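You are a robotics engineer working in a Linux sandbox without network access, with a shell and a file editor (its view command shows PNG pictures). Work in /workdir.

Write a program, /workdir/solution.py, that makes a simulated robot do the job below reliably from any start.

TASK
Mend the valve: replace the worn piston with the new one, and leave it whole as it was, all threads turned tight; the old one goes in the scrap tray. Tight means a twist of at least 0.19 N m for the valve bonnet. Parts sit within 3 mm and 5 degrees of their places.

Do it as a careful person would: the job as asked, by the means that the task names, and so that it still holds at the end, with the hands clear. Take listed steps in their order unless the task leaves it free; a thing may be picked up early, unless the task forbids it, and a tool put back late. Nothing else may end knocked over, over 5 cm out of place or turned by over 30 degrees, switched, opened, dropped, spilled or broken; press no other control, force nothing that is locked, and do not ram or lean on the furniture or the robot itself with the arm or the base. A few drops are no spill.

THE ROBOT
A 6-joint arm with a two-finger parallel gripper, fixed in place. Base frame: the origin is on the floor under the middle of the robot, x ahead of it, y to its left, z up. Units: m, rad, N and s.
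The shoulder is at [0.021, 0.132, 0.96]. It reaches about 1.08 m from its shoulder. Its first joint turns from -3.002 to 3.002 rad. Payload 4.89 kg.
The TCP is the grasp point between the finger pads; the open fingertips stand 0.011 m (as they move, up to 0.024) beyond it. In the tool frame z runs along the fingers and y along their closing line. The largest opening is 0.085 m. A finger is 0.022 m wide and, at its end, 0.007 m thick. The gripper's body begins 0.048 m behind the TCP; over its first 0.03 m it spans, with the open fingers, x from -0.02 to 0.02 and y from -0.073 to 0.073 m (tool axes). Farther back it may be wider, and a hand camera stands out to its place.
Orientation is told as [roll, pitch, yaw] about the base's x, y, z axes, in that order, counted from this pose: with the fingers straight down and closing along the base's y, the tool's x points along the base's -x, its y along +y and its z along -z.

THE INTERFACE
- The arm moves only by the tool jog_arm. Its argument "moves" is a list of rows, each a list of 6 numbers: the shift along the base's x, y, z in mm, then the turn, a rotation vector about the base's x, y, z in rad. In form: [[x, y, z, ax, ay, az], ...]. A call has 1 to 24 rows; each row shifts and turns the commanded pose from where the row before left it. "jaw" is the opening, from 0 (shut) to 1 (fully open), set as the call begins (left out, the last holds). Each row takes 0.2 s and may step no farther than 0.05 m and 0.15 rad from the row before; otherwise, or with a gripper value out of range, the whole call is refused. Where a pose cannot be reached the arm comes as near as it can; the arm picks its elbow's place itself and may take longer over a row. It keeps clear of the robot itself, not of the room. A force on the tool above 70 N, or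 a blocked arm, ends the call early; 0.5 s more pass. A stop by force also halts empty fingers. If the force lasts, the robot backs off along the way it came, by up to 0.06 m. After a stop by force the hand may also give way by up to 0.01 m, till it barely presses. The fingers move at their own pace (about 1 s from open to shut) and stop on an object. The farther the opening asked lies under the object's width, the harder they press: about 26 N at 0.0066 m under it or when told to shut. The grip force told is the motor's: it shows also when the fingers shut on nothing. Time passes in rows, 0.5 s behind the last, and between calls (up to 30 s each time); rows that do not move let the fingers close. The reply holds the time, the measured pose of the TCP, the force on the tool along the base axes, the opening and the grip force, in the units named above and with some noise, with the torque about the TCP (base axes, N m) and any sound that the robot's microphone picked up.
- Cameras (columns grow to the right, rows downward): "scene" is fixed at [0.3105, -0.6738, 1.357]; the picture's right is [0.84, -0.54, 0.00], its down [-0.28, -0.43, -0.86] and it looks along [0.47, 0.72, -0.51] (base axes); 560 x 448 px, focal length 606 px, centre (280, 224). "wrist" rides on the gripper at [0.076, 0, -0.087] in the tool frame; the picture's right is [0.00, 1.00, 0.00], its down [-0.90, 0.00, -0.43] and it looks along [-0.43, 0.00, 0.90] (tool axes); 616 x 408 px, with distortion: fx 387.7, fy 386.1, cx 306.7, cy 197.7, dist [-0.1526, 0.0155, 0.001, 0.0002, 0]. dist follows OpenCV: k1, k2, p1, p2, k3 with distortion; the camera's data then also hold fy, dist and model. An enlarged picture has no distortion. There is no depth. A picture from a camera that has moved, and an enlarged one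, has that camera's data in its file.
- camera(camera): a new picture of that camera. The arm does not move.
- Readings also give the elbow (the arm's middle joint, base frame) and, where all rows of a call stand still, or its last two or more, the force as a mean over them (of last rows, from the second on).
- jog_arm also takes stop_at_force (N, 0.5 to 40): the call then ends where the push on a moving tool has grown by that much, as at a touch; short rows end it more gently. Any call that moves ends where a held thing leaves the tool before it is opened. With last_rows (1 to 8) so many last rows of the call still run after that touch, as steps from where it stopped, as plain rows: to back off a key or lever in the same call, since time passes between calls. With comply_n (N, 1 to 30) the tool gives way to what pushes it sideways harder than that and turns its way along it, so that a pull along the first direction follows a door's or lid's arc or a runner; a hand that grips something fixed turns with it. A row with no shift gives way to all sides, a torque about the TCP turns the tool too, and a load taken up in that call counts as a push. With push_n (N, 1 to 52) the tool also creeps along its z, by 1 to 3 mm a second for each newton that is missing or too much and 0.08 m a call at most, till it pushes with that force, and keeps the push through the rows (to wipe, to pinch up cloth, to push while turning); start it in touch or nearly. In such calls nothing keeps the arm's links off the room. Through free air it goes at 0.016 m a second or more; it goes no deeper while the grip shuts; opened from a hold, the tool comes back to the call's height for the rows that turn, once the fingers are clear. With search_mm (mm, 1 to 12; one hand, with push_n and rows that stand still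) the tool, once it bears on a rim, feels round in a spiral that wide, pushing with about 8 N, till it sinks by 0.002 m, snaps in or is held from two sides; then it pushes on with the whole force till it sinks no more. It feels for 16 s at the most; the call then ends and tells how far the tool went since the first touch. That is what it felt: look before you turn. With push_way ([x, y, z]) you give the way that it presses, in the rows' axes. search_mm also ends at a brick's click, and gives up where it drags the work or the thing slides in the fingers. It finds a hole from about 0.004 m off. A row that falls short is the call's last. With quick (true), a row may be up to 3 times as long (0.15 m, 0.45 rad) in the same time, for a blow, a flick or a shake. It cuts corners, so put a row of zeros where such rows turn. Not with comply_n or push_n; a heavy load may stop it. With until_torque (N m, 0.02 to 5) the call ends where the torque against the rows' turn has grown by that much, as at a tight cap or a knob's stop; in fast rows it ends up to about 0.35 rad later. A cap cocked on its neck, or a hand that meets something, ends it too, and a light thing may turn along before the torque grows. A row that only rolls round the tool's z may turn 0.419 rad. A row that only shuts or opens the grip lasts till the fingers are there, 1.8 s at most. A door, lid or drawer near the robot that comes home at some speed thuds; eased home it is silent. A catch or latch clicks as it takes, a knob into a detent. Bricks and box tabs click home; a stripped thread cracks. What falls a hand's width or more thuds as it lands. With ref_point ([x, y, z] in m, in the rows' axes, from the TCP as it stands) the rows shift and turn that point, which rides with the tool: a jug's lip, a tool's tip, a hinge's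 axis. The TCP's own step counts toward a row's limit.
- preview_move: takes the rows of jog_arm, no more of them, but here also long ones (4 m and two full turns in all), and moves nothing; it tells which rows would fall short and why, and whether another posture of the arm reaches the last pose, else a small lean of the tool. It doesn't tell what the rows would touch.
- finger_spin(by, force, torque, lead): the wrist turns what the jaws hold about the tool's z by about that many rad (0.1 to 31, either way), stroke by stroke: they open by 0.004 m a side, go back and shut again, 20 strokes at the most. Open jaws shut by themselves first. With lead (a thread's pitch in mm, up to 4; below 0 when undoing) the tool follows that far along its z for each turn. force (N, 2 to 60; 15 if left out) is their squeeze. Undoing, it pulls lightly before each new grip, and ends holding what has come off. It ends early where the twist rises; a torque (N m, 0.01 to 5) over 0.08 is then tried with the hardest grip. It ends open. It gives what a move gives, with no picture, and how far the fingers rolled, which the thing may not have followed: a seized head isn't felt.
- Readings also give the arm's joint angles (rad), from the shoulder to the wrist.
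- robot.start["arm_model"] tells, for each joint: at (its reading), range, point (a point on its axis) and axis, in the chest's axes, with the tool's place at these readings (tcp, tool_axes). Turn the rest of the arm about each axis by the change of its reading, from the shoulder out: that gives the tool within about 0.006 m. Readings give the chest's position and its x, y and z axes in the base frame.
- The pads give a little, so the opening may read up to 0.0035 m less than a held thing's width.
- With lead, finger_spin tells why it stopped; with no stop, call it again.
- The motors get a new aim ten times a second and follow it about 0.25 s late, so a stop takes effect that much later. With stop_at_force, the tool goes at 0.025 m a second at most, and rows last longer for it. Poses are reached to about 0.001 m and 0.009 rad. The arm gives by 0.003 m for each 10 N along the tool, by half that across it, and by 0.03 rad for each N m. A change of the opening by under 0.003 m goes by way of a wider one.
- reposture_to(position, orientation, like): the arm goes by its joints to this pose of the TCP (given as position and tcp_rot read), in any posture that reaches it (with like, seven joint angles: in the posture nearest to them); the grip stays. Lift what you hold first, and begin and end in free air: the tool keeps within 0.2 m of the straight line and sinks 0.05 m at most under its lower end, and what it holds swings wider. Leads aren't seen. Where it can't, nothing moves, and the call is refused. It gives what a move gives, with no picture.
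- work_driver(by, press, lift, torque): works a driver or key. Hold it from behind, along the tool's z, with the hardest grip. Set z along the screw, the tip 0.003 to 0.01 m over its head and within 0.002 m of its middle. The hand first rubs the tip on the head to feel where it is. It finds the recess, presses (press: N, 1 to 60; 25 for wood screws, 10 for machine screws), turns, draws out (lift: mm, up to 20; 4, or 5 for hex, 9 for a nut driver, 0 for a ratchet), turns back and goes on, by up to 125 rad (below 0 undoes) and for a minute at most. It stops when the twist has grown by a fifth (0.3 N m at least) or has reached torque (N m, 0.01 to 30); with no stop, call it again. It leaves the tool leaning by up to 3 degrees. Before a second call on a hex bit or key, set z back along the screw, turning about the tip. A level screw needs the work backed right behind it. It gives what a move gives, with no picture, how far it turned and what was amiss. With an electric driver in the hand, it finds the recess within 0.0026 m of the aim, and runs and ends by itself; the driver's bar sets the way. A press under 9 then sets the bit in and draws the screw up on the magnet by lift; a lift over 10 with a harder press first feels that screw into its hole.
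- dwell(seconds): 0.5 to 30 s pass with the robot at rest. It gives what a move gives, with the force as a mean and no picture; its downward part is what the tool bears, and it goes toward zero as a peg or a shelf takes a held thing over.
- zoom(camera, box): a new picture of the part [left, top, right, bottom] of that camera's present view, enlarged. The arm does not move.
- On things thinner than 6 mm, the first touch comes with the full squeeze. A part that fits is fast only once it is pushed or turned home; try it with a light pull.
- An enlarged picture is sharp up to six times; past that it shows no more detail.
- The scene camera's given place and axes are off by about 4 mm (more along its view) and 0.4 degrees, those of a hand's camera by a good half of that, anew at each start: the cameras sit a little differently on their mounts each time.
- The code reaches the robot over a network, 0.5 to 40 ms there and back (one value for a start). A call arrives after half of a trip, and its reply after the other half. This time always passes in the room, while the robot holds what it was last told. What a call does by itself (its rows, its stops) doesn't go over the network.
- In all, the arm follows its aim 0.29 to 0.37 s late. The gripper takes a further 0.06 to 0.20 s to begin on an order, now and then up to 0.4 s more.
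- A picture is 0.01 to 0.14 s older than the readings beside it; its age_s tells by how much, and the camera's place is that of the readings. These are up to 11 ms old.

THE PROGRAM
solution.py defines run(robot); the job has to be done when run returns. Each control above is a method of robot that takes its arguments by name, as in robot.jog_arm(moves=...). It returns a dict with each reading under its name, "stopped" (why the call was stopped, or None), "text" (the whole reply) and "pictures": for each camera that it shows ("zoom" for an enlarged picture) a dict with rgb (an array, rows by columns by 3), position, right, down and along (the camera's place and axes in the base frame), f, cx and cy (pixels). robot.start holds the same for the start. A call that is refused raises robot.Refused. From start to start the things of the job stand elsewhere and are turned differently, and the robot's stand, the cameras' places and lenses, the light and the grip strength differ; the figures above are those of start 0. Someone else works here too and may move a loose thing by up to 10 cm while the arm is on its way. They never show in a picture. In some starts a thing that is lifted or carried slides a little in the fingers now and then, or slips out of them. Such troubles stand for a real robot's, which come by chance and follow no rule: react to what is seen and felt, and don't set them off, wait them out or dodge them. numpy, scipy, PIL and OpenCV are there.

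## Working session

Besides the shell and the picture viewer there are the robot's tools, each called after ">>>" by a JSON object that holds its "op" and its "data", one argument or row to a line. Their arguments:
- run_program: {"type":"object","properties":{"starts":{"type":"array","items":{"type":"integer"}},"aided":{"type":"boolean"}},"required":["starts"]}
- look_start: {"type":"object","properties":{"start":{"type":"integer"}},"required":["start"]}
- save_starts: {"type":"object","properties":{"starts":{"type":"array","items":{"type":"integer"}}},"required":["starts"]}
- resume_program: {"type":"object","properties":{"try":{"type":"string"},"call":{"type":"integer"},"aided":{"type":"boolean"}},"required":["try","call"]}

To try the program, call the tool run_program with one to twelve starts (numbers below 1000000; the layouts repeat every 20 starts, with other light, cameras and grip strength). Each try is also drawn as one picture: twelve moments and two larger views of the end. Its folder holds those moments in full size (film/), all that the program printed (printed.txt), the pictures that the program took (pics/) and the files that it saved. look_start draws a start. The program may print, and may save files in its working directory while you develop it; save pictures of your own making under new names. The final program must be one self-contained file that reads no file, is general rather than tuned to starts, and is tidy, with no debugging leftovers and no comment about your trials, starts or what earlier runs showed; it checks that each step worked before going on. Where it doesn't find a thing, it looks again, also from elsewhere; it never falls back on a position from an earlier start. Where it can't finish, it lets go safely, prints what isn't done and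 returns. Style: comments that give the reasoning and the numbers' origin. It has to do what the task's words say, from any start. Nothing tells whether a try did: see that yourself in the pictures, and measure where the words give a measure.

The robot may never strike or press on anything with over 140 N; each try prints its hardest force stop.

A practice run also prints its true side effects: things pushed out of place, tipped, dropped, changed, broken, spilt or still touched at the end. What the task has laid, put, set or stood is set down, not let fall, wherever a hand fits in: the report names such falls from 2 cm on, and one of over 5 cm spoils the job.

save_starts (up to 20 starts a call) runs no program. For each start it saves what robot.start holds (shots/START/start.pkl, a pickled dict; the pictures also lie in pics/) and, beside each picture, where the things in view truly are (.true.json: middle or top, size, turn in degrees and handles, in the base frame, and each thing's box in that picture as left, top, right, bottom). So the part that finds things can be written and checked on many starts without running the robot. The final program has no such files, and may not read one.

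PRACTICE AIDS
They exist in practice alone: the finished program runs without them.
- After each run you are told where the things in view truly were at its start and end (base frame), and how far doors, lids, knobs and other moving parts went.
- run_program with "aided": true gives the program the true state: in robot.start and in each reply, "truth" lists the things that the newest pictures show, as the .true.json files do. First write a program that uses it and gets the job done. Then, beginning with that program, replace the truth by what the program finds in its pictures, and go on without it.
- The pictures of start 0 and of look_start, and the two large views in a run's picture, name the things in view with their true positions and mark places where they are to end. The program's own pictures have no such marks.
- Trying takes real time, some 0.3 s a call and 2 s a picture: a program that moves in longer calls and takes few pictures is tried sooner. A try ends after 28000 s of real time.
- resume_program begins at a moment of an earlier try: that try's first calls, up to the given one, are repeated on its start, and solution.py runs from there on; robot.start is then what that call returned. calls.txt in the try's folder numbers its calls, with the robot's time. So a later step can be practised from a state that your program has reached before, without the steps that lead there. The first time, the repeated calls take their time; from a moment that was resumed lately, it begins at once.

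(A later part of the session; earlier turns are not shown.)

View /workdir/v/a.png

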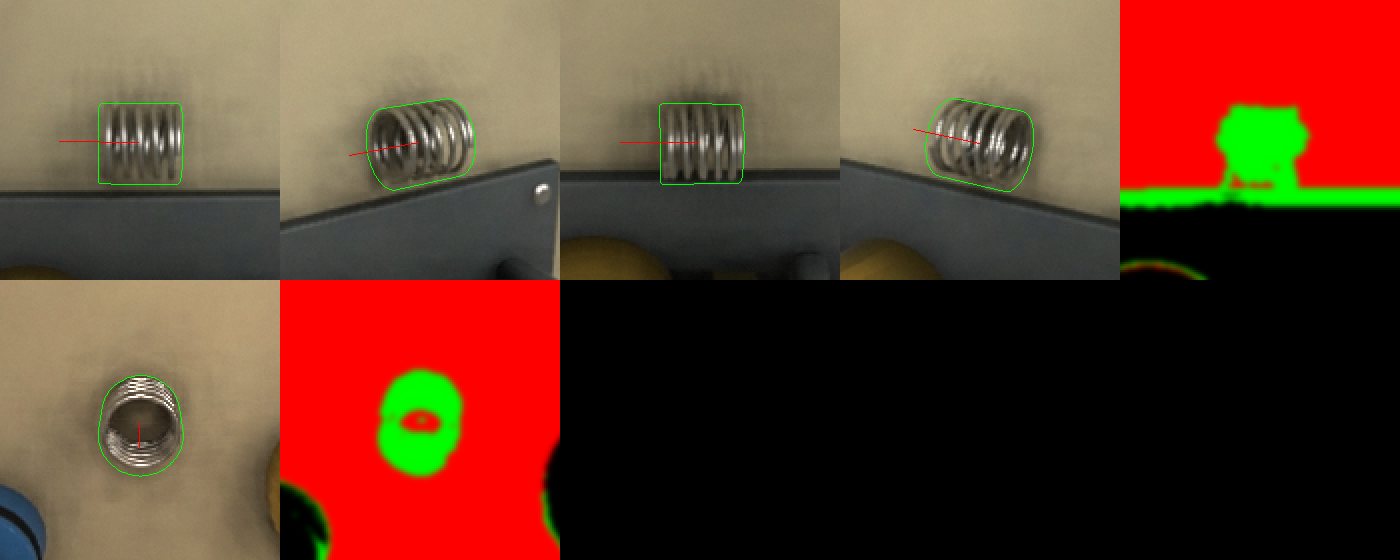

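```bash
cd /workdir && ls && wc -l src/*.py && cat src/a_head.py src/b_geom.py src/c_pic.py
```

```text
__pycache__
aided.py
bm.py
build.sh
cfg.py
data.py
dev.py
ed.py
exp.py
g1.py
harness.py
inject.py
last.sh
lg.sh
mont.py
pics
runs
shots
showlog.py
sol.py
solution.py
src
start0
t1.py
t2.py
t3.py
t4.py
t5.py
t6.py
t7.py
v
vis.py
   30 src/a_head.py
  155 src/b_geom.py
  252 src/c_pic.py
  178 src/d_fit.py
  134 src/e_bench.py
  130 src/f_arm.py
  559 src/g_job.py
 1438 total
"""Mend the flush valve: take it apart, swap the worn piston for the new one, rebuild it.

The order is the one on the leaflet beside the valve: piston, spring, bonnet, rose, knob, and the
reverse for taking apart.  The wrist camera is first calibrated on the valve's base plate.  Every
loose part is looked at before it is gripped, and every fitted part is felt for its height.

Units are m, rad, N and s, in the base frame, unless a name or comment says mm.  A hand pose is
(x, y, z, roll, pitch, yaw), as the robot reports it.
"""
import functools
import itertools
import math
from dataclasses import dataclass

import cv2
import numpy as np
from scipy import ndimage, optimize, sparse
from scipy.sparse import csgraph
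from scipy.spatial import KDTree
from scipy.spatial.transform import Rotation

UP = np.array([0.0, 0.0, 1.0])


class Trouble(Exception):
    """The job cannot go on; the text says why."""


class Slipped(Exception):
    """The part that the fingers held is gone."""


# --------------------------------------------------------------------------------------- shapes

NOMINAL_TABLE = 0.74                            # first guess; the plate fit measures the height
PLATE = np.array([0.1103, 0.2205, 0.0064])      # the valve's base plate, across and along the pipe
PIPE = np.array([0.04, 0.2, 0.055])             # box round the pipe, its nuts and its brackets
BODY = ((0, 0), (30, 0), (30, 60), (26, 60), (26, 71), (0, 71))     # valve body, as Part.profile
TRAY = np.array([0.15, 0.11, 0.035])
TRAY_FLOOR = 0.004
LEAFLET = np.array([0.3, 0.42, 0.27])           # depth with its prop, width and height


@dataclass(frozen=True, eq=False)
class Part:
    """A round part of the valve.  The sizes are measured on the parts themselves."""

    name: str
    material: str
    profile: tuple          # (radius, height) in mm, from the foot outward, up, and inward
    seat: float             # height of its foot over the table when it is home
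    grip: float             # TCP over the foot: the pads then clear the next wider step
    width: float            # diameter between the pads
    feeler: float = 0.0     # opening at which the fingertips land on its top
    spot: tuple = (0.13, 0.1)   # where to lay it out: this far in front of and beside the valve
    mirror: bool = False    # polished: it shows the table wherever it reflects downward
    socket: float = 0.0     # radius of the dark hole in its foot
    coil: bool = False      # wound from wire: half see-through, and alike at both ends

    @property
    def height(self):
        return max(z for _, z in self.profile) / 1000

    @property
    def radius(self):
        return max(r for r, _ in self.profile) / 1000


PISTON = ((0, 0), (18, 0), (21, 4), (21, 34), (8, 34), (8, 62), (0, 62))
WORN = Part("worn piston", "brown", PISTON, 0.026, 0.071, 0.016)
NEW = Part("new piston", "blue", PISTON, 0.026, 0.071, 0.016)
SPRING = Part("spring", "steel", ((10, 0), (13, 0), (13, 26), (10, 26), (10, 0)),
              0.060, 0.037, 0.026, feeler=0.021, spot=(0.125, 0.07), coil=True)
BONNET = Part("bonnet", "brass",
              ((0, 0), (29.5, 0), (29.5, 16), (19, 16), (19, 34), (6, 34), (6, 50), (0, 50)),
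              0.060, 0.040, 0.038, spot=(0.135, 0.16))
ROSE = Part("rose", "steel",
            ((20, 12), (50, 0), (52, 0), (52, 4), (44, 11), (25, 15), (25, 29), (20, 29), (20, 12)),
            0.066, 0.040, 0.050, feeler=0.040, spot=(0.135, 0.28), mirror=True)
KNOB = Part("knob", "steel", ((0, 0), (23, 0), (23, 18), (22, 21.5), (19, 24), (0, 24)),
            0.096, 0.0255, 0.046, spot=(0.02, 0.22), mirror=True, socket=0.006)

THREAD_PITCH = 0.002
THREAD_LENGTH = 0.006       # the bonnet takes three turns from first touch to its seat
LENS = np.array([-0.076, 0.0, 0.087])       # wrist camera from the TCP, with the fingers down


@dataclass
class Place:
    """Where a part is: the middle of its bounding cylinder, and the way from foot to top."""

    centre: np.ndarray
    axis: np.ndarray

    @property
    def upright(self):
        return self.axis[2] > math.cos(0.3)


def standing(part, foot):
    return Place(np.asarray(foot) + part.height / 2 * UP, UP)


def axis_from(tilt, heading):
    return Rotation.from_euler("yz", [tilt, heading]).apply(UP)


def turn_to(axis):
    """A rotation matrix that takes the vertical to `axis`."""
    tilt, heading = math.acos(np.clip(axis[2], -1, 1)), math.atan2(axis[1], axis[0])
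    return Rotation.from_euler("zyz", [-heading, tilt, heading]).as_matrix()


def attitude(pose):
    return Rotation.from_euler("xyz", pose[3:])


@functools.cache
def surface(profile, step):
    """Points about `step` apart on a turned profile, with their normals and areas."""
    points, normals, areas = [], [], []
    for start, end in itertools.pairwise(np.array(profile) / 1000):
        length = np.linalg.norm(end - start)
        run, rise = (end - start) / length
        rings = math.ceil(length / step)
        for ring in range(rings):
            r, z = start + (end - start) * (ring + 0.5) / rings
            count = max(6, math.ceil(2 * math.pi * r / step))
            angles = (np.arange(count) + ring / 2) * 2 * math.pi / count
            outward = np.c_[np.cos(angles), np.sin(angles), np.zeros(count)]
            points.append(r * outward + z * UP)
            normals.append(rise * outward - run * UP)
            areas.append(np.full(count, 2 * math.pi * r * length / rings / count))
    return np.vstack(points), np.vstack(normals), np.concatenate(areas)


@functools.cache
def rims(part, step):
    """Points on the circles that show as lines: the profile's corners, or a coil's turns."""
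    circles = [(1000 * part.radius, z) for z in range(1, 26, 4)] if part.coil else part.profile
    points = []
    for r, z in set(circles):
        angles = np.arange(0, 2 * math.pi, 1000 * step / max(r, 1e-9))[:None if r else 0]
        points.append(np.c_[r * np.cos(angles), r * np.sin(angles), np.full(len(angles), z)])
    return np.vstack(points) / 1000


def part_points(part, place, step=0.003):
    points = surface(part.profile, step)[0] - part.height / 2 * UP
    return place.centre + points @ turn_to(place.axis).T


def box_points(size, foot, yaw=0.0, step=0.004):
    """Points on the faces of a box that stands on `foot`."""
    spans = [np.linspace(-0.5, 0.5, math.ceil(side / step) + 1) for side in size]
    points = np.stack(np.meshgrid(*spans), axis=-1).reshape(-1, 3)
    points = (points[np.abs(points).max(axis=1) == 0.5] + UP / 2) * size
    return foot + Rotation.from_rotvec(yaw * UP).apply(points)


def fingertip(opening):
    """How far the fingertips stand beyond the TCP: they swing on links 57 mm long."""
    return math.sqrt(0.0571 ** 2 - (opening / 2 - 0.005) ** 2) - 0.033


@functools.cache
def hand_points(opening):
    """Points on fingers, linkage, camera and wrist, from the TCP with the fingers down."""
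    half, tip = opening / 2, -fingertip(opening)
    # Cuts through one side of the gripper: height, inner face, outer face, half width.
    cuts = np.array([
        (tip, half, half + 0.007, 0.011), (tip + 0.013, half, half + 0.008, 0.011),
        (tip + 0.025, half, half + 0.015, 0.011), (tip + 0.038, half, half + 0.016, 0.013),
        (tip + 0.046, half, half + 0.031, 0.02), (0.048, 0, half / 3 + 0.058, 0.02),
        (0.078, 0, 0.073, 0.02)])
    points = []
    for z in np.arange(tip, 0.078, 0.004):
        inner, outer, wide = (np.interp(z, cuts[:, 0], cuts[:, k]) for k in (1, 2, 3))
        for side in (1, -1):
            points.append(box_points(np.array([2 * wide, outer - inner, 0.0]),
                                     [0, side * (inner + outer) / 2, z], step=0.006))
    wrist = ((0, 70), (42, 70), (42, 190), (60, 190), (60, 300), (0, 300))
    points.append(surface(wrist, 0.008)[0])
    points.append(box_points(np.array([0.05, 0.044, 0.04]), LENS + [-0.003, 0, -0.01], step=0.007))
    return np.vstack(points)


# ------------------------------------------------------------------------------------- pictures

# Tints as (log R/G, log B/G) minus those of the table top, read off the materials.  Taking the
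# table's own tint away removes the colour cast of light and camera; the ratios remove shadows.
TINTS = {
    "table": (0.0, 0.0), "steel": (-0.05, 0.14), "plate": (-0.12, 0.22), "brass": (0.16, -0.55),
    "brown": (0.125, -0.245), "copper": (0.47, -0.37), "red": (0.95, 0.0), "blue": (-0.62, 0.58),
}
# Shade, reflections and blurred edges push a material toward these tints.
KINDRED = {"blue": ("plate", "steel"), "steel": ("plate",), "brass": ("brown",),
           "brown": ("brass", "copper")}
STRIPES = 0.02  # change of brightness per pixel that stands out from the grain, which has 0.005
DARK = 0.25     # below this share of the table's brightness the tint is mostly grain


class Picture:
    """A camera picture that knows its geometry and the material seen at each pixel."""

    def __init__(self, raw, mount=np.zeros(6), tint=None, hand=None):
        """`mount` corrects the camera's place; `hand` holds points of the hand that hide things."""
        self.raw, self.mount = raw, mount
        self.told_origin = np.asarray(raw["position"], float)
        self.told_axes = np.array([raw["right"], raw["down"], raw["along"]], float)
        rgb = np.asarray(raw["rgb"], np.float32)
        self.grey = rgb.mean(axis=2)
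        self.seen = np.ones(self.grey.shape, np.float32)
        if hand is not None:
            self.seen -= self.cover(hand, 0.004)

        smooth = cv2.GaussianBlur(rgb, (0, 0), 1.0) + 4.0      # the 4 keeps black finite
        tints = np.log(smooth[..., [0, 2]] / smooth[..., [1]])
        if tint is None:
            # Most of what lies at table height within easy reach is the bare table top.
            x, y = np.mgrid[0.6:0.9:0.005, -0.3:0.3:0.005]
            patch = np.dstack([x, y, np.full_like(x, NOMINAL_TABLE)])
            found = self.sample(tints, patch)[self.sample(self.seen, patch) > 0.99]
            tint = found[np.argmax(KDTree(found).query_ball_point(found, 0.02, return_length=True))]
        # The tint drifts by a few hundredths over the room, so it is taken anew in each picture.
        table = (np.linalg.norm(tints - tint, axis=2) < 0.05) & (self.seen > 0)
        if table.sum() < 500:
            table = self.seen > 0
        else:
            tint = np.median(tints[table], axis=0)
        self.tint = tint
        self.brightness = smooth.max(axis=2) / np.median(smooth.max(axis=2)[table])
        away = (tints - tint)[:, :, None, :] - np.array(list(TINTS.values()), np.float32)
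        self.labels = np.argmin((away ** 2).sum(axis=3), axis=2)
        self.labels[(self.brightness < DARK) | (self.seen == 0)] = -1

    def frame(self, mount=None):
        """The camera's true origin and its axes (as rows)."""
        mount = self.mount if mount is None else mount
        axes = Rotation.from_rotvec(mount[3:]).as_matrix() @ self.told_axes
        return self.told_origin + mount[:3] @ self.told_axes, axes

    def project(self, points, mount=None):
        """Pixel positions of points, with OpenCV's model of the lens."""
        origin, axes = self.frame(mount)
        local = (points - origin) @ axes.T
        depth = np.maximum(local[..., 2], 1e-3)
        x, y = local[..., 0] / depth, local[..., 1] / depth
        if self.raw.get("dist") is not None:
            k1, k2, p1, p2, k3 = self.raw["dist"]
            r2 = x * x + y * y
            gain = 1 + r2 * (k1 + r2 * (k2 + r2 * k3))
            x, y = (x * gain + 2 * p1 * x * y + p2 * (r2 + 2 * x * x),
                    y * gain + 2 * p2 * x * y + p1 * (r2 + 2 * y * y))
        focal = [self.raw["f"], self.raw.get("fy", self.raw["f"])]
        pixels = np.stack([x, y], axis=-1) * focal + [self.raw["cx"], self.raw["cy"]]
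        return np.clip(pixels, -5000, 5000).astype(np.float64)

    def sample(self, image, points, outside=0.0):
        """Values of a per-pixel image at a 2-D array of points."""
        return read(image, self.project(points), outside)

    def cover(self, points, radius):
        """The pixels covered by balls of that radius round the points."""
        origin, axes = self.frame()
        depth = (points - origin) @ axes[2]
        points, depth = points[depth > 0.02], depth[depth > 0.02]
        mask = np.zeros(self.grey.shape, np.uint8)
        for (u, v), size in zip(self.project(points), self.raw["f"] * radius / depth):
            cv2.circle(mask, (round(u), round(v)), math.ceil(size), 1, -1)
        return mask

    def under(self, height):
        """For each pixel, the point at that height which it looks at."""
        raw, (origin, axes) = self.raw, self.frame()
        lens = np.array([[raw["f"], 0, raw["cx"]], [0, raw.get("fy", raw["f"]), raw["cy"]], [0, 0, 1]])
        pixels = np.dstack(np.indices(self.grey.shape)[::-1]).astype(np.float32)
        flat = cv2.undistortPoints(pixels.reshape(-1, 1, 2), lens, np.array(raw["dist"], float))
        rays = flat.reshape(pixels.shape) @ axes[:2] + axes[2]
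        return origin + rays * ((height - origin[2]) / np.minimum(rays[..., 2:], -0.01))

    def slope(self):
        """The gradient of the brightness, as a share of the brightness."""
        shade = cv2.GaussianBlur(np.log(self.grey + 4), (0, 0), 0.7)
        return np.dstack(np.gradient(shade)[::-1])

    def striped(self):
        """Where the brightness goes up and down within a few pixels; across an edge it goes one way."""
        either_way = cv2.GaussianBlur(np.linalg.norm(self.slope, axis=2), (0, 0), 2)
        return either_way - np.linalg.norm(cv2.GaussianBlur(self.slope, (0, 0), 2), axis=2) > STRIPES

    def lines(self):
        """The direction along edges, as cosine and sine of twice its angle; 0 where there is none."""
        across, down = self.slope[..., 0], self.slope[..., 1]
        moments = cv2.GaussianBlur(np.dstack([down ** 2 - across ** 2, -2 * across * down,
                                              down ** 2 + across ** 2]), (0, 0), 1.5)
        return moments[..., :2] / (moments[..., 2:] + STRIPES ** 2) * self.seen[..., None]

    def shows(self, *materials):
        """1 where the pixel shows one of these materials, else 0."""
        return np.isin(self.labels, [list(TINTS).index(m) for m in materials]).astype(np.float32)


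def read(image, pixels, outside=0.0):
    """Interpolates an image at a 2-D array of pixel positions."""
    return cv2.remap(image, pixels.astype(np.float32), None, cv2.INTER_LINEAR,
                     borderMode=cv2.BORDER_CONSTANT, borderValue=outside)


# ------------------------------------------------------------------------------ finding the valve

CELL = 0.005
GRID = np.moveaxis(np.mgrid[0.3:1.3:CELL, -0.8:0.8:CELL], 0, -1)    # all that the arm can reach


def plan(height):
    """The map's cells as points at that height."""
    return np.dstack([GRID, np.full(GRID.shape[:2], height)])


def cells(points):
    """Index of the map's cell under each point."""
    index = np.rint((np.asarray(points)[..., :2] - GRID[0, 0]) / CELL).astype(int)
    return tuple(np.moveaxis(np.clip(index, 0, np.array(GRID.shape[:2]) - 1), -1, 0))


def local(points, frame):
    """Points in the axes of a thing whose (x, y, ..., yaw) is `frame`."""
    turn = Rotation.from_rotvec(frame[-1] * UP).as_matrix()[:2, :2]
    return (points[..., :2] - frame[:2]) @ turn


def beyond(points, size):
    """How far points lie outside a rectangle about the origin; negative inside."""
    return (np.abs(points) - np.asarray(size)[:2] / 2).max(axis=-1)


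def spot(maps, pattern, turn_range):
    """The (x, y, yaw) at which a pattern matches best, and how well (0 to 1).

    For points in the pattern's own axes, `pattern` gives one mask for each map: where it is to be 1.
    """
    offsets = np.moveaxis(np.mgrid[-50:51, -50:51], 0, -1) * CELL
    matches = []
    for yaw in np.radians(np.arange(-turn_range, turn_range, 3)):
        masks = pattern(local(offsets, [0, 0, yaw]))
        score = np.prod([cv2.filter2D(image, -1, mask / mask.sum(), borderType=cv2.BORDER_CONSTANT)
                         for image, mask in zip(maps, masks)], axis=0)
        matches.append((np.r_[GRID.reshape(-1, 2)[score.argmax()], yaw], score.max()))
    return max(matches, key=lambda match: match[1])


def spot_box(picture, material, size, height):
    """Finds a rectangle of that material and size with bare table round it."""
    def pattern(points):
        outside = beyond(points, size)
        return (outside < 0) & (outside > -0.025), (outside > 0) & (outside < 0.025)

    maps = [picture.sample(picture.shows(shown), plan(height)) for shown in (material, "table")]
    return spot(maps, pattern, 90)


def spot_plate(picture):
    """The valve's rough (x, y, table height, yaw), or None."""
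    (x, y, yaw), score = spot_box(picture, "plate", PLATE, NOMINAL_TABLE)
    # The valve hides up to half of the plate's rim and of the table round it.
    return np.array([x, y, NOMINAL_TABLE, yaw]) if score > 0.25 else None


def plate_outline(valve, eye):
    """Points on the plate's outline as seen from `eye`, and the outward direction at each.

    `valve` is (x, y, table height, yaw).  A side that faces the eye shows its lower edge.
    """
    turn = Rotation.from_rotvec(valve[3] * UP).as_matrix()
    points, outward = [], []
    for axis, sign in itertools.product((0, 1), (1, -1)):
        normal, along = sign * turn[:, axis], turn[:, 1 - axis]
        middle = valve[:3] + normal * PLATE[axis] / 2
        if (eye - middle) @ normal < 0:
            middle = middle + PLATE[2] * UP
        count = round(PLATE[1 - axis] / 0.004)
        offsets = np.linspace(-0.47, 0.47, count) * PLATE[1 - axis]
        points.append(middle + np.outer(offsets, along))
        outward.append(np.tile(normal, (count, 1)))
    return np.vstack(points), np.vstack(outward)


def plate_edges(picture, valve, mount, reach):
    """Looks for the step from dark plate to bare table within `reach` pixels of the outline.

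    Returns which outline points have one, the step's pixel, and the direction across it.
    """
    points, outward = plate_outline(valve, picture.told_origin)
    start = picture.project(points, mount)
    along = picture.project(points + 0.001 * np.cross(UP, outward), mount) - start
    across = along[:, ::-1] * [1, -1] / np.maximum(np.linalg.norm(along, axis=1), 1e-9)[:, None]
    across *= np.sign(((picture.project(points + 0.001 * outward, mount) - start) * across)
                      .sum(axis=1, keepdims=True))
    steps = np.arange(-reach, reach + 0.1, 0.25)

    def profile(image, shift):
        return read(image, start[:, None] + (steps + shift)[:, None] * across[:, None])

    rise = profile(picture.grey, 0.75) - profile(picture.grey, -0.75)
    fits = profile(picture.shows("plate"), -4) * profile(picture.shows("table"), 3) > 0.5
    peak = np.argmax(rise * fits, axis=1)[:, None]
    height = np.take_along_axis(rise * fits, peak, axis=1)
    weight = np.maximum(rise - height / 2, 0) * (np.abs(steps - steps[peak]) <= 2)
    offset = (weight * steps).sum(axis=1) / np.maximum(weight.sum(axis=1), 1e-9)
    good = height[:, 0] > 3         # grey levels; the grain is about 1
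    return good, (start + offset[:, None] * across)[good], across[good]


def calibrate(pictures, valve, mount):
    """Fits the valve's place and the camera's mount so that the plate's edges match in all views.

    Returns both, and how many edge points lie within a pixel of the fit.
    """
    # The mount is known to about 3 mm and 0.3 degrees; the valve's place is left almost free.
    spread = np.array([0.1, 0.1, 0.02, 1.0] + [0.003] * 3 + [0.005] * 3)
    prior = np.r_[valve, np.zeros(6)]
    state = np.r_[valve, mount]
    for reach in (20, 8, 4, 3):
        edges = [plate_edges(picture, state[:4], state[4:], reach) for picture in pictures]

        def misses(trial):
            rows = []
            for picture, (good, pixels, across) in zip(pictures, edges):
                points = plate_outline(trial[:4], picture.told_origin)[0][good]
                rows.append(((picture.project(points, trial[4:]) - pixels) * across).sum(axis=1))
            return np.concatenate(rows + [(trial - prior) / spread])

        fit = optimize.least_squares(misses, state, x_scale=spread, loss="soft_l1", f_scale=0.5)
        state = fit.x
    return state[:4], state[4:], int((np.abs(fit.fun[:-10]) < 1).sum())
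```

```bash
cd /workdir && cat src/d_fit.py src/e_bench.py
```

```text
# ---------------------------------------------------------------------------- finding the parts

class Sighting:
    """What one picture tells about one part."""

    def __init__(self, part, picture, others, open_view):
        """`others` lists (points, materials) of known things.  Their pixels tell nothing, and
        neither do those outside `open_view`."""
        self.part, self.picture = part, picture
        self.eye = picture.frame()[0]
        hit = picture.shows(part.material)
        if part.coil:
            hit = np.maximum(hit, picture.striped() * picture.shows("table", "plate"))
        telling = np.maximum((picture.labels >= 0) - picture.shows(*KINDRED[part.material]), hit)
        for points, materials in others:
            clash = np.maximum(picture.shows(*materials), hit * (part.material in materials))
            telling *= 1 - picture.cover(points, 0.004) * clash
        telling *= open_view
        self.hit = cv2.GaussianBlur(hit * telling, (0, 0), 1.5)
        self.miss = cv2.GaussianBlur(telling, (0, 0), 1.5) - self.hit
        self.shade = (picture.brightness < 0.45) * picture.seen
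        self.lines = picture.lines()

    def weigh(self, centres, axis, step):
        """For the part at each of these centres: the area (m^2) that looks right, the area that
        looks wrong, and the whole area that should show its material."""
        part, turn = self.part, turn_to(axis)
        points, normals, areas = surface(part.profile, step)
        offsets = (points - part.height / 2 * UP) @ turn.T
        rays = self.eye - centres.mean(axis=0) - offsets
        rays /= np.linalg.norm(rays, axis=1, keepdims=True)
        facing = ((rays @ turn) * normals).sum(axis=1)
        front = facing > 0
        points, normals, offsets, rays, facing = (
            values[front] for values in (points, normals, offsets, rays, facing))
        weights = areas[front] * facing * ~hidden(part, points + 0.0015 * normals, rays @ turn)

        in_socket = (np.hypot(points[:, 0], points[:, 1]) < part.socket) & (normals[:, 2] < -0.9)
        # The socket is small, but it alone tells the knob's foot from its top: it counts threefold.
        socket_weights = 3 * weights * in_socket
        weights = weights * ~in_socket
        if part.mirror:
            reflected = 2 * facing * (normals @ turn[2]) - rays[:, 2]
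            weights = weights * np.clip(0.5 + 2 * reflected, 0, 1)

        pixels = self.picture.project(centres[:, None] + offsets)
        right, wrong = read(self.hit, pixels) @ weights, read(self.miss, pixels) @ weights
        if part.socket:
            shade = read(self.shade, pixels[:, in_socket]) if in_socket.any() else pixels[:, :0, 0]
            right = right + shade @ socket_weights[in_socket]
            wrong = wrong + (1 - shade) @ socket_weights[in_socket]
        return right, wrong, weights.sum() + socket_weights.sum()

    def rim_length(self, centres, axis, step):
        """For the part at each of these centres: the length of its rims that lies along edges."""
        part, turn, middle = self.part, turn_to(axis), centres.mean(axis=0)
        points = rims(part, step)
        offsets = (points - part.height / 2 * UP) @ turn.T
        ray = (self.eye - middle) / np.linalg.norm(self.eye - middle)
        shown = ~hidden(part, points, np.tile(ray @ turn, (len(points), 1)))
        offsets, onward = offsets[shown], np.cross(UP, points[shown]) @ turn.T
        way = (self.picture.project(middle + offsets + 0.01 * onward)
               - self.picture.project(middle + offsets))
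        twice = 2 * np.arctan2(way[:, 1], way[:, 0])
        lines = read(self.lines, self.picture.project(centres[:, None] + offsets))
        return step * (lines[..., 0] @ np.cos(twice) + lines[..., 1] @ np.sin(twice))

    def vote(self, points):
        """Whether the picture speaks for (up to 1) or against the part's middle at these points."""
        size = 0.4 * self.part.radius * self.picture.raw["f"] / np.linalg.norm(self.eye - points[0, 0])
        return self.picture.sample(cv2.GaussianBlur(self.hit - self.miss, (0, 0), size), points)

    def confirms(self, place):
        right, wrong, whole = self.weigh(place.centre[None], place.axis, 0.002)
        return right[0] > max(1.5 * wrong[0], 0.4 * whole)

    def around(self, centre):
        """The area (m^2) that shows the part's material in and closely round the part."""
        radius = 1.35 * math.hypot(self.part.radius, self.part.height / 2)
        disc = surface(((0, 0), (1000 * radius, 0)), 0.002)
        ray = (self.eye - centre) / np.linalg.norm(self.eye - centre)
        points = centre + disc[0] @ turn_to(ray).T
        return self.picture.sample(self.hit, points[None])[0] @ disc[2]

    def blobs(self, height):
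        """Middles of part-sized patches of the part's material, the clearest first."""
        image = self.picture.sample(self.hit, plan(height))
        size = self.part.radius / CELL
        response = (cv2.GaussianBlur(image, (0, 0), 0.6 * size)
                    - cv2.GaussianBlur(image, (0, 0), 1.4 * size))
        # A whole part answers with about 0.5, a knob on its side with 0.25.
        peaks = (response == ndimage.maximum_filter(response, 9)) & (response > 0.12)
        return GRID[peaks][np.argsort(-response[peaks])]


@functools.cache
def section(profile):
    """The part's cut, by radius and height in mm."""
    image = np.zeros((100, 100), np.uint8)
    return cv2.fillPoly(image, [np.rint(profile).astype(np.int32)], 1).T.astype(bool)


def hidden(part, points, rays):
    """Whether the part itself lies between these points and the eye (in the part's own axes)."""
    probes = 1000 * (points[:, None] + np.arange(0.003, 0.045, 0.004)[:, None] * rays[:, None])
    radius = np.clip(np.rint(np.hypot(probes[..., 0], probes[..., 1])), 0, 99).astype(int)
    height = np.clip(np.rint(probes[..., 2]), -1, 99).astype(int)
    return section(part.profile)[radius, height].any(axis=1)


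def rest_height(part, axis):
    """Height of the part's centre over a level surface that it touches."""
    return -part_points(part, Place(np.zeros(3), axis), 0.002)[:, 2].min()


def fit_part(sightings, near, table, any_way):
    """The place of the part that best explains the sightings, and how well (1 is perfect).

    Unless `any_way`, the part is taken to stand upright at the height `table`.
    """
    part = sightings[0].part

    def score(centres, axis, step):
        # In mm^2.  A wrong pixel costs less than a right one earns, as reflections give wrong
        # ones too.  A rim counts as a band 3 mm wide.
        total = 0.0
        for sighting in sightings:
            right, wrong, _ = sighting.weigh(centres, axis, step)
            total += right - 0.55 * wrong + 0.003 * sighting.rim_length(centres, axis, step)
        return total * 1e6

    def unpack(values, start):
        if not any_way:
            return Place(start.centre + np.r_[values, 0], UP)
        axis = turn_to(start.axis) @ [30 * values[3], 30 * values[4], 1]
        return Place(start.centre + values[:3], axis / np.linalg.norm(axis))

    def refine(start):
        def cost(values):
            place = unpack(values, start)
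            sunk = max(0.0, table + rest_height(part, place.axis) - place.centre[2] - 0.001)
            return 1e5 * sunk - score(place.centre[None], place.axis, 0.002)[0]

        size = 5 if any_way else 2
        simplex = np.vstack([np.zeros(size), 0.004 * np.eye(size)])
        result = optimize.minimize(cost, simplex[0], method="Nelder-Mead", options={
            "initial_simplex": simplex, "xatol": 2e-4, "fatol": 1.0, "maxfev": 250})
        return result.fun, unpack(result.x, start)

    middle = np.r_[near, table]
    if any_way:     # it may rest on the valve, so the views first vote on where in space it is
        space = np.moveaxis(np.mgrid[-0.04:0.041:0.004, -0.04:0.041:0.004, 0.01:0.13:0.004], 0, -1)
        space = (middle + space).reshape(-1, space.shape[2], 3)
        middle = space.reshape(-1, 3)[np.argmax(sum(each.vote(space) for each in sightings))]
    shifts = np.mgrid[-4:5, -4:5, -2 * any_way:2 * any_way + 1:2].reshape(3, -1).T * 0.004
    starts = []
    for tilt in np.radians(np.arange(0, (91 if part.coil else 181) if any_way else 1, 30)):
        trials = []
        for heading in np.radians(np.arange(0, 360 if math.sin(tilt) > 0.1 else 1, 24)):
            axis = axis_from(tilt, heading)
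            centres = middle + shifts
            centres[:, 2] = np.maximum(centres[:, 2], table + rest_height(part, axis))
            scores = score(centres, axis, 0.004)
            trials.append((scores.max(), Place(centres[scores.argmax()], axis)))
        starts += sorted(trials, key=lambda trial: -trial[0])[:2]
    starts.sort(key=lambda trial: -trial[0])
    place = min((refine(start) for _, start in starts[:5]), key=lambda result: result[0])[1]

    # Intersection over union of where the material should be and where it is.
    both = either = 0.0
    for sighting in sightings:
        right, wrong, whole = sighting.weigh(place.centre[None], place.axis, 0.002)
        both += right[0]
        either += max(right[0] + wrong[0], 0.7 * whole)
        either += max(0.0, sighting.around(place.centre) - right[0])
    return place, both / either


# ------------------------------------------------------------------------------ map of the table

class Bench:
    """What is known of the table and of the things on it."""

    def __init__(self, valve):
        self.valve = valve                              # x, y, table height, yaw
        self.views = np.zeros(GRID.shape[:2])           # how many pictures show each cell
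        self.bare = np.zeros(GRID.shape[:2])            # in how many of them it is table top
        self.tray = None                                # x, y, yaw
        self.places = {}                                # Part -> Place; a held part has none
        self.top = np.ones(GRID.shape[:2], bool)        # table top that is not under the leaflet
        self.leaflet = np.zeros(GRID.shape[:2])         # its height over the table

    @property
    def table(self):
        return self.valve[2]

    def home(self, part):
        return standing(part, self.valve[:3] + part.seat * UP)

    def note(self, picture):
        """Enters where this picture shows the table top."""
        self.views += picture.sample(picture.seen, plan(self.table))
        self.bare += picture.sample(picture.shows("table"), plan(self.table))

    def outline_table(self):
        """Works out the table's extent and the leaflet's place from the pictures noted so far."""
        bare = self.bare / np.maximum(self.views, 1)
        patches = ndimage.label(ndimage.binary_opening(bare > 0.5, iterations=2))[0]
        largest = patches == np.argmax(np.bincount(patches[patches > 0]))
        hull = cv2.convexHull(cv2.findNonZero(largest.astype(np.uint8)))
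        self.top = cv2.fillConvexPoly(np.zeros(bare.shape, np.uint8), hull, 1) > 0

        def lower_edge(points):
            depth, side = points[..., 0], np.abs(points[..., 1]) - LEAFLET[1] / 2
            front, back = (depth < 0) & (depth > -0.03), (depth > 0) & (depth < 0.03)
            return back & (side < 0), front & (side < 0), back & (side > 0) & (side < 0.03)

        covered = (np.minimum(self.views, 1) - bare) * (GRID[..., 0] > self.valve[0] + 0.03)
        edge, score = spot([covered, bare, bare], lower_edge, 45)
        if score > 0.25:
            points = local(GRID, edge)
            under = beyond(points - [LEAFLET[0] / 2, 0], LEAFLET) < 0.005
            # It leans back by 27 degrees, so it rises by 2 for each 1 of depth.
            self.leaflet = under * np.clip(2 * points[..., 0], 0, LEAFLET[2])
            self.top &= ~under

    def body_points(self):
        return np.vstack([box_points(PIPE, self.valve[:3], self.valve[3]),
                          surface(BODY, 0.003)[0] + self.valve[:3]])

    def heights(self, spread, without=None):
        """Height of the highest thing in each cell, widened by `spread` cells."""
        things = [self.body_points(), box_points(PLATE, self.valve[:3], self.valve[3])]
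        things += [part_points(part, place) for part, place in self.places.items()
                   if part is not without]
        if self.tray is not None:
            box = box_points(TRAY, np.r_[self.tray[:2], self.table], self.tray[2])
            things.append(box[~self.in_tray(box, 0.006) | (box[:, 2] <= self.table)])
        points = np.vstack(things)
        heights = self.table + self.leaflet
        np.maximum.at(heights, cells(points), points[:, 2])
        reach = np.hypot(*np.mgrid[-spread:spread + 1, -spread:spread + 1]) <= spread + 0.3
        return cv2.dilate(heights, reach.astype(np.uint8))

    def in_tray(self, points, margin):
        """Whether points lie over the tray, at least `margin` from its outer walls."""
        return beyond(local(points, self.tray), TRAY) < -margin

    def ground(self, xy):
        """Height of what a loose part stands on there: the tray's floor, the plate or the table."""
        if beyond(local(xy, self.valve), PLATE) < 0:
            return self.table + PLATE[2]
        return self.table + TRAY_FLOOR * (self.tray is not None and self.in_tray(xy, 0.0))

    def at_valve(self, xy):
        return np.linalg.norm(xy[:2] - self.valve[:2]) < 0.05

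    def sighting(self, part, picture):
        # Dim brass and the fringes of brass and copper look like the worn piston's brown.
        others = [(self.body_points(), ("brass", "copper", "brown", "plate"))]
        for other, place in self.places.items():
            if other is not part:
                others.append((part_points(other, place, 0.004), (other.material, "brown")))
        # Floor, wall and leaflet are grey like steel, and the leaflet has the parts drawn on it.
        open_view = (self.edge_distance() > 0.012)[cells(picture.under(self.table))]
        face = plan(self.table + self.leaflet)[(self.leaflet > 0) & (self.leaflet < LEAFLET[2])]
        return Sighting(part, picture, others, open_view * (1 - picture.cover(face, 0.015)))

    def edge_distance(self):
        """How far each cell lies from the table's edges and from the leaflet."""
        return ndimage.distance_transform_edt(self.top) * CELL

    def route(self, start, goal, floor):
        """Points from start to goal that keep a carried part low and well over the table."""
        # Each 2 cm of height count like the way once more; so does each 1 cm near an edge.
        toll = 1 + (floor - floor.min()) / 0.02 + np.maximum(0.07 - self.edge_distance(), 0) / 0.01
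        number = np.arange(toll.size).reshape(toll.shape)
        pairs = [(number[1:], number[:-1], 1), (number[:, 1:], number[:, :-1], 1),
                 (number[1:, 1:], number[:-1, :-1], 1.42), (number[1:, :-1], number[:-1, 1:], 1.42)]
        links = [(a.ravel(), b.ravel(), length * (toll.flat[a.ravel()] + toll.flat[b.ravel()]))
                 for a, b, length in pairs]
        first, second, cost = (np.concatenate(column) for column in zip(*links))
        graph = sparse.csr_matrix((cost, (first, second)), shape=(toll.size, toll.size))
        onward = csgraph.dijkstra(graph, directed=False, indices=number[cells(goal)],
                                  return_predecessors=True)[1]
        points, cell = [start[:2]], onward[number[cells(start)]]
        while cell >= 0:
            points.append(GRID.reshape(-1, 2)[cell])
            cell = onward[cell]
        return np.array(points[:-1] + [goal[:2]] if len(points) > 1 else [start[:2], goal[:2]])


def floor_at(heights, pose, points):
    """The lowest TCP height at which the points that ride with the hand clear everything."""
    points = attitude(pose).apply(points)
    return (heights[cells(points + pose[:3])] - points[:, 2]).max()


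def floor_map(heights, pose, points):
    """`floor_at` for each cell, with the hand turned as in `pose`."""
    points = attitude(pose).apply(points)
    index = np.rint(points[:, :2] / CELL).astype(int)
    pad = np.abs(index).max()
    underside = np.full((2 * pad + 1, 2 * pad + 1), np.inf)
    np.minimum.at(underside, tuple((index + pad).T), points[:, 2])
    padded, floor = np.pad(heights, pad, mode="edge"), np.full(heights.shape, -np.inf)
    for i, j in np.argwhere(np.isfinite(underside)):
        window = padded[i:i + heights.shape[0], j:j + heights.shape[1]]
        np.maximum(floor, window - underside[i, j], out=floor)
    return floor
```

```bash
cd /workdir && cat src/f_arm.py; cat harness.py cfg.py inject.py build.sh lg.sh ed.py
```

```text
# -------------------------------------------------------------------------------------- the arm

OPEN = 0.085
YAW_LIMIT = 2.6     # the last joint turns 3.05 rad each way, and the first uses up to 0.4 of that
STILL = [0.0] * 6


def rows_between(start, goal, pace):
    """Rows for jog_arm from pose to pose.  Going by the angles keeps the wrist inside its range."""
    count = max(math.ceil(np.linalg.norm((goal - start)[:3]) / pace - 1e-6),
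                math.ceil(np.abs((goal - start)[3:]).sum() / 0.145 - 1e-3), 0)
    return [[*1000 * (b - a)[:3], *(attitude(b) * attitude(a).inv()).as_rotvec()]
            for a, b in itertools.pairwise(np.linspace(start, goal, count + 1))]


def at_height(pose, z):
    return np.r_[pose[:2], z, pose[3:]]


class Arm:
    """Absolute moves on top of jog_arm's relative ones, and a watch on what the fingers hold."""

    def __init__(self, robot):
        self.robot, self.reading = robot, robot.start
        self.aim = self.pose        # the commanded pose, which the rows count from
        self.hold = None            # the opening while a part is held

    @property
    def pose(self):
        return np.r_[self.reading["position"], self.reading["tcp_rot"]]

    @property
    def opening(self):
        return self.reading["opening"]

    def jog(self, rows, **options):
        """Runs up to 24 rows and tells whether something ended them early."""
        rows = np.array(rows, float)
        self.reading = self.robot.jog_arm(moves=rows.tolist(), **options)
        stopped = self.reading["stopped"] or ""
        start, turn = self.aim, attitude(self.aim)
        for row in rows:
            turn = Rotation.from_rotvec(row[3:]) * turn
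        self.aim = np.r_[start[:3] + rows[:, :3].sum(axis=0) / 1000, turn.as_euler("xyz")]
        if "row's line" in stopped:
            line = (self.aim - start)[:3] / np.linalg.norm((self.aim - start)[:3])
            self.aim[:3] = start[:3] + line * (line @ (self.pose - start)[:3])
        elif stopped or "push_n" in options or not self.is_at(self.aim, 0.008):
            self.aim = self.pose    # after a stop, or out of reach, the robot counts from here
        if self.hold is not None and (self.opening < self.hold - 0.004 or "left the" in stopped):
            self.hold = None
            raise Slipped
        return bool(stopped)

    def is_at(self, pose, within):
        error = np.abs(self.pose - pose)
        return error[:3].max() < within and error[3:].max() < 8 * within

    def move(self, *poses, pace=0.045, opening=None):
        """Goes through the poses in free air, `pace` per row, and lets the arm come to rest."""
        rows = []
        for start, goal in itertools.pairwise([self.aim, *poses]):
            rows += rows_between(start, goal, pace)
        rows += [STILL] * 2
        options = {} if opening is None else {"jaw": min(opening / OPEN, 1.0)}
        for first in range(0, len(rows), 24):
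            if self.jog(rows[first:first + 24], **options):
                raise Trouble("the arm met something on its way")

    def reaches(self, pose):
        poses = np.linspace(self.aim, pose, 13)
        rows = [[*1000 * (b - a)[:3], *(attitude(b) * attitude(a).inv()).as_rotvec()]
                for a, b in itertools.pairwise(poses)]
        return "would fall short" not in self.robot.preview_move(moves=np.array(rows).tolist())

    def settle(self, pose):
        """Friction in the joints leaves up to 1.5 mm; asking for the rest again removes it."""
        for _ in range(3):
            shift = (pose - self.pose)[:3]
            turn = (attitude(pose) * attitude(self.pose).inv()).as_rotvec()
            if (np.abs(shift) < [0.0005, 0.0005, 0.001]).all() and np.abs(turn).max() < 0.008:
                break
            self.jog([0.8 * np.r_[np.clip(1000 * shift, -8, 8), np.clip(turn, -0.05, 0.05)]])

    def feel(self, z, force):
        """Goes straight up or down to that height, gently; True if that force ended it first."""
        way = z - self.aim[2]
        count = int(np.clip(abs(way) / 0.003, 1, 24))
        return self.jog([[0, 0, 1000 * way / count, 0, 0, 0]] * count, stop_at_force=force)

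    def search(self, force):
        """Feels round for the hole under the held part and pushes it in."""
        self.jog([STILL] * 2, push_n=force, search_mm=5)

    def resists_pull(self):
        """Whether the held part is fast.  The pull grows by 1.5 N a step, and ends at 3 N."""
        start, fast = at_height(self.aim, self.pose[2]), False
        self.move(start)
        while not fast and self.aim[2] < start[2] + 0.005:
            self.jog([[0, 0, 0.5, 0, 0, 0]] + [STILL] * 4)
            fast = self.reading["mean force"][2] < -3
        self.move(start)
        return fast

    def spin(self, angle, on_thread=False, **options):
        """Turns about the vertical, counter-clockwise from above, following the thread if asked."""
        count = max(1, math.ceil(abs(angle) / 0.4))
        rise = 1000 * THREAD_PITCH * angle / (2 * math.pi) if on_thread else 0.0
        return self.jog([[0, 0, rise / count, 0, 0, angle / count]] * count, **options)

    def jaws(self, opening):
        self.hold = None
        self.jog([STILL], jaw=min(opening / OPEN, 1.0))

    def shut_on(self, width):
        """Shuts the fingers; True if they now hold something of that width."""
        self.jaws(0.0)
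        if -0.0045 < self.opening - width < 0.003:      # the pads give by up to 3.5 mm
            self.hold = self.opening
        return self.hold is not None

    def twist(self):
        """Torque on the hand about the vertical: a mean, as single readings scatter by 0.03."""
        readings = []
        for _ in range(3):
            self.jog([STILL])
            readings.append(self.reading["wrist_torque"][2])
        return np.mean(readings)


# ======================= practice harness (not part of the program) =======================
import time as _time, pickle as _pickle, traceback as _tb
np.set_printoptions(precision=4, suppress=True, linewidth=200)
_LOG = open("exp.txt", "w"); _DEPTH = [0]; _M = [None]; _PICS = []
_TRUE = {"knob": "push knob", "rose": "chrome rose", "bonnet": "valve bonnet", "spring": "valve spring",
         "worn piston": "worn piston", "new piston": "new piston"}
_KNOWN = {}
def _say(*a):
    print("  " * _DEPTH[0] + " ".join(str(x) for x in a), file=_LOG); _LOG.flush()
def _short(x):
    if isinstance(x, Part): return x.name
    if isinstance(x, Place): return f"P({x.centre} tilt {math.degrees(math.acos(np.clip(x.axis[2],-1,1))):.0f} head {math.degrees(math.atan2(x.axis[1],x.axis[0])):.0f})"
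    if isinstance(x, np.ndarray): return str(x) if x.size < 8 else f"[{x.shape}]"
    if isinstance(x, float): return f"{x:.4f}"
    if isinstance(x, (tuple, list)): return "(" + ",".join(_short(y) for y in x[:6]) + ")"
    if isinstance(x, (Picture, Sighting)): return "pic"
    return str(x)
def _state():
    a = _M[0].arm; r = a.reading
    return f"| t{r['t']} p{a.pose} o{r['opening']} F{r['ft_force']} Tz{r['wrist_torque'][2]}"
def _wrap(cls, name, enter=True):
    f = getattr(cls, name)
    def g(self, *a, **k):
        head = name + " " + " ".join(_short(x) for x in a) + "".join(f" {q}={_short(v)}" for q, v in k.items())
        if enter: _say(">", head)
        _DEPTH[0] += 1
        try: r = f(self, *a, **k)
        except Exception as e:
            _DEPTH[0] -= 1; _say("X", head if not enter else name, repr(e), _state()); raise
        _DEPTH[0] -= 1
        if r is not None or not enter: _say("<", head if not enter else name, "=", _short(r), _state())
        if name == "examine" and r is not None and _TRUE[a[0].name] in _KNOWN:
            t = _KNOWN[_TRUE[a[0].name]]
            _say("  TRUE", a[0].name, "err mm", np.round((r.centre - t["centre"]) * 1000, 1), "tilt", t["tilt"], "yaw", t["yaw"])
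        return r
    setattr(cls, name, g)
for _n in "find_valve survey find examine pinch set_down after_slip fetch stand_up lay_out lay_in_tray unscrew screw_tight lift_off take_off scrap insert is_seated put_on withdraw".split(): _wrap(Mechanic, _n)
for _n in "carry free_spot find_tray".split(): _wrap(Mechanic, _n, False)
for _n in "feel search shut_on twist".split(): _wrap(Arm, _n, False)
_jog = Arm.jog
def _jog2(self, rows, **o):
    try: return _jog(self, rows, **o)
    finally:
        r = self.reading
        ex = [l for l in r["text"].split("\n") if l.split(":")[0] not in ("t", "position", "tcp_rot", "ft_force", "wrist_torque", "opening", "grasp_force", "joint angles", "elbow", "chest position", "chest axes", "mean force") and not l.startswith("joints allow") and "as much as was asked" not in l]
        if ex: _say("!!", [e[:150] for e in ex], _state())
Arm.jog = _jog2
_fit = fit_part
def fit_part(s, near, table, any_way):
    r = _fit(s, near, table, any_way); _say("fit", s[0].part.name, len(s), "any" if any_way else "up", _short(r[0]), "q %.2f" % r[1]); return r
_cal = calibrate
def calibrate(p, v, m):
    r = _cal(p, v, m); _say("calibrate", len(p), r); return r
class _Robot:
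    def __init__(s, r): s._r = r
    def __getattr__(s, k): return getattr(s._r, k)
    def camera(s, **k):
        r = s._r.camera(**k)
        for t in r.get("truth", []): _KNOWN[t["name"]] = t
        return r
_picture = Mechanic.picture
def _picture2(self):
    p = _picture(self)
    _PICS.append(dict(raw={k: (cv2.imencode(".png", np.asarray(v))[1] if k == "rgb" else v) for k, v in p.raw.items()}, pose=self.arm.pose, opening=self.arm.opening, truth=dict(_KNOWN), mount=self.mount, tint=self.tint,
                      places=None if self.bench is None else {q.name: (v.centre, v.axis) for q, v in self.bench.places.items()}))
    _say("pic", len(_PICS) - 1, self.arm.pose); return p
Mechanic.picture = _picture2
_init = Mechanic.__init__
def _init2(self, robot):
    _M[0] = self; _init(self, robot)
Mechanic.__init__ = _init2
_run = run
def run(robot):
    t0 = _time.time()
    try: _run(_Robot(robot))
    except Exception:
        _say(_tb.format_exc()); print(_tb.format_exc()[-900:])
    finally:
        b = _M[0].bench
        _pickle.dump(dict(pics=_PICS, bench=None if b is None else {k: v for k, v in vars(b).items() if k != "places"}), open("log.pkl", "wb"))
        print("robot time", _M[0].arm.reading["t"], "real", round(_time.time() - t0), "pics", len(_PICS))
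_wrap(Arm, "resists_pull", False)
_spot = spot
def spot(*a):
    r = _spot(*a); _say("spot", r); return r
_carry = Mechanic.carry
def _carry2(self, goal):
    _carry(self, goal)
    if "truth" in self.robot.start:
        r = self.robot.camera(camera="wrist"); t = [t for t in r["truth"] if t["name"] == _TRUE[self.part.name]]
        if t:
            c = attitude(self.arm.pose).apply((self.load.max(0) + self.load.min(0)) / 2) + self.arm.pose[:3]
            _say("HELD", self.part.name, np.round((t[0]["centre"] - c) * 1000, 1), "tilt", t[0]["tilt"])
Mechanic.carry = _carry2
_lg = Mechanic.lying_grips
def _lg2(self, part, place):
    t = _time.process_time(); r = _lg(self, part, place); _say("grips", len(r), _short(r[0]) if r else None, "cpu %.1f" % (_time.process_time() - t)); return r
Mechanic.lying_grips = _lg2
SEED=1; NMAX=6; PER_PART=2; P_DROP={"other":0.55}
# ---- injected drops (practice only)
_RNG = [None]; _INJ = dict(n=0, seen={}, on=False)
_carry3 = Mechanic.carry
def _carry4(self, goal):
    if _RNG[0] is None: _RNG[0] = np.random.default_rng(int(np.asarray(self.robot.start["pictures"]["scene"]["rgb"]).sum()) + SEED)
    k = _INJ["seen"].get(self.part, 0)
    _INJ["on"] = _INJ["n"] < NMAX and k < PER_PART and _RNG[0].random() < P_DROP.get(self.part.name, P_DROP["other"])
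    try: _carry3(self, goal)
    finally: _INJ["on"] = False
Mechanic.carry = _carry4
_move = Arm.move
def _move2(self, *poses, **k):
    if not (_INJ["on"] and len(poses) > 3): return _move(self, *poses, **k)
    _INJ["on"] = False; _INJ["n"] += 1; part = _M[0].part; _INJ["seen"][part] = _INJ["seen"].get(part, 0) + 1
    rows = []
    for a, b in itertools.pairwise([self.aim, *poses]): rows += rows_between(a, b, k["pace"])
    cut = int(_RNG[0].integers(0, len(rows)))
    for i in range(0, cut, 24): self.jog(rows[i:min(i + 24, cut)])
    self.hold = None
    self.jog(rows[cut:cut + 3], jaw=min(1.0, (self.opening + 0.012) / OPEN))
    _say("DROP", part.name, "row", cut, "of", len(rows), "V+", np.round(self.pose[:3] - _M[0].bench.valve[:3], 3))
    raise Slipped
Arm.move = _move2
#!/bin/bash
# build.sh [harness...]  -> sol.py (clean) and solution.py (clean + harness files)
cd /workdir; cat src/a_head.py src/b_geom.py src/c_pic.py src/d_fit.py src/e_bench.py src/f_arm.py src/g_job.py > sol.py
cat sol.py "$@" > solution.py; python -m py_compile solution.py && wc -l sol.py
#!/bin/bash
# lg.sh run  from-pattern  nlines [width]
awk -v p="$2" 'f||$0~p{f=1;print}' /workdir/runs/$1/exp.txt | grep -v "^ *> \(find\|examine\|pinch\|set_down\)\|< find\|< examine\|< pinch\|< free_spot\|< lift_off" | sed 's/  */ /g; s/np.float[0-9]*//g; s/array//g' | head -${3:-30} | cut -c1-${4:-150}
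def sub(p,a,b,n=1):
    p='/workdir/src/'+p; s=open(p).read(); assert s.count(a)>=1,(p,a); assert n==0 or s.count(a)==1,('many',p,a); open(p,'w').write(s.replace(a,b))
def cut(p,a,b,new):
    p='/workdir/src/'+p; s=open(p).read(); i=s.index(a); j=len(s) if b is None else s.index(b,i); open(p,'w').write(s[:i]+new+s[j:])
```

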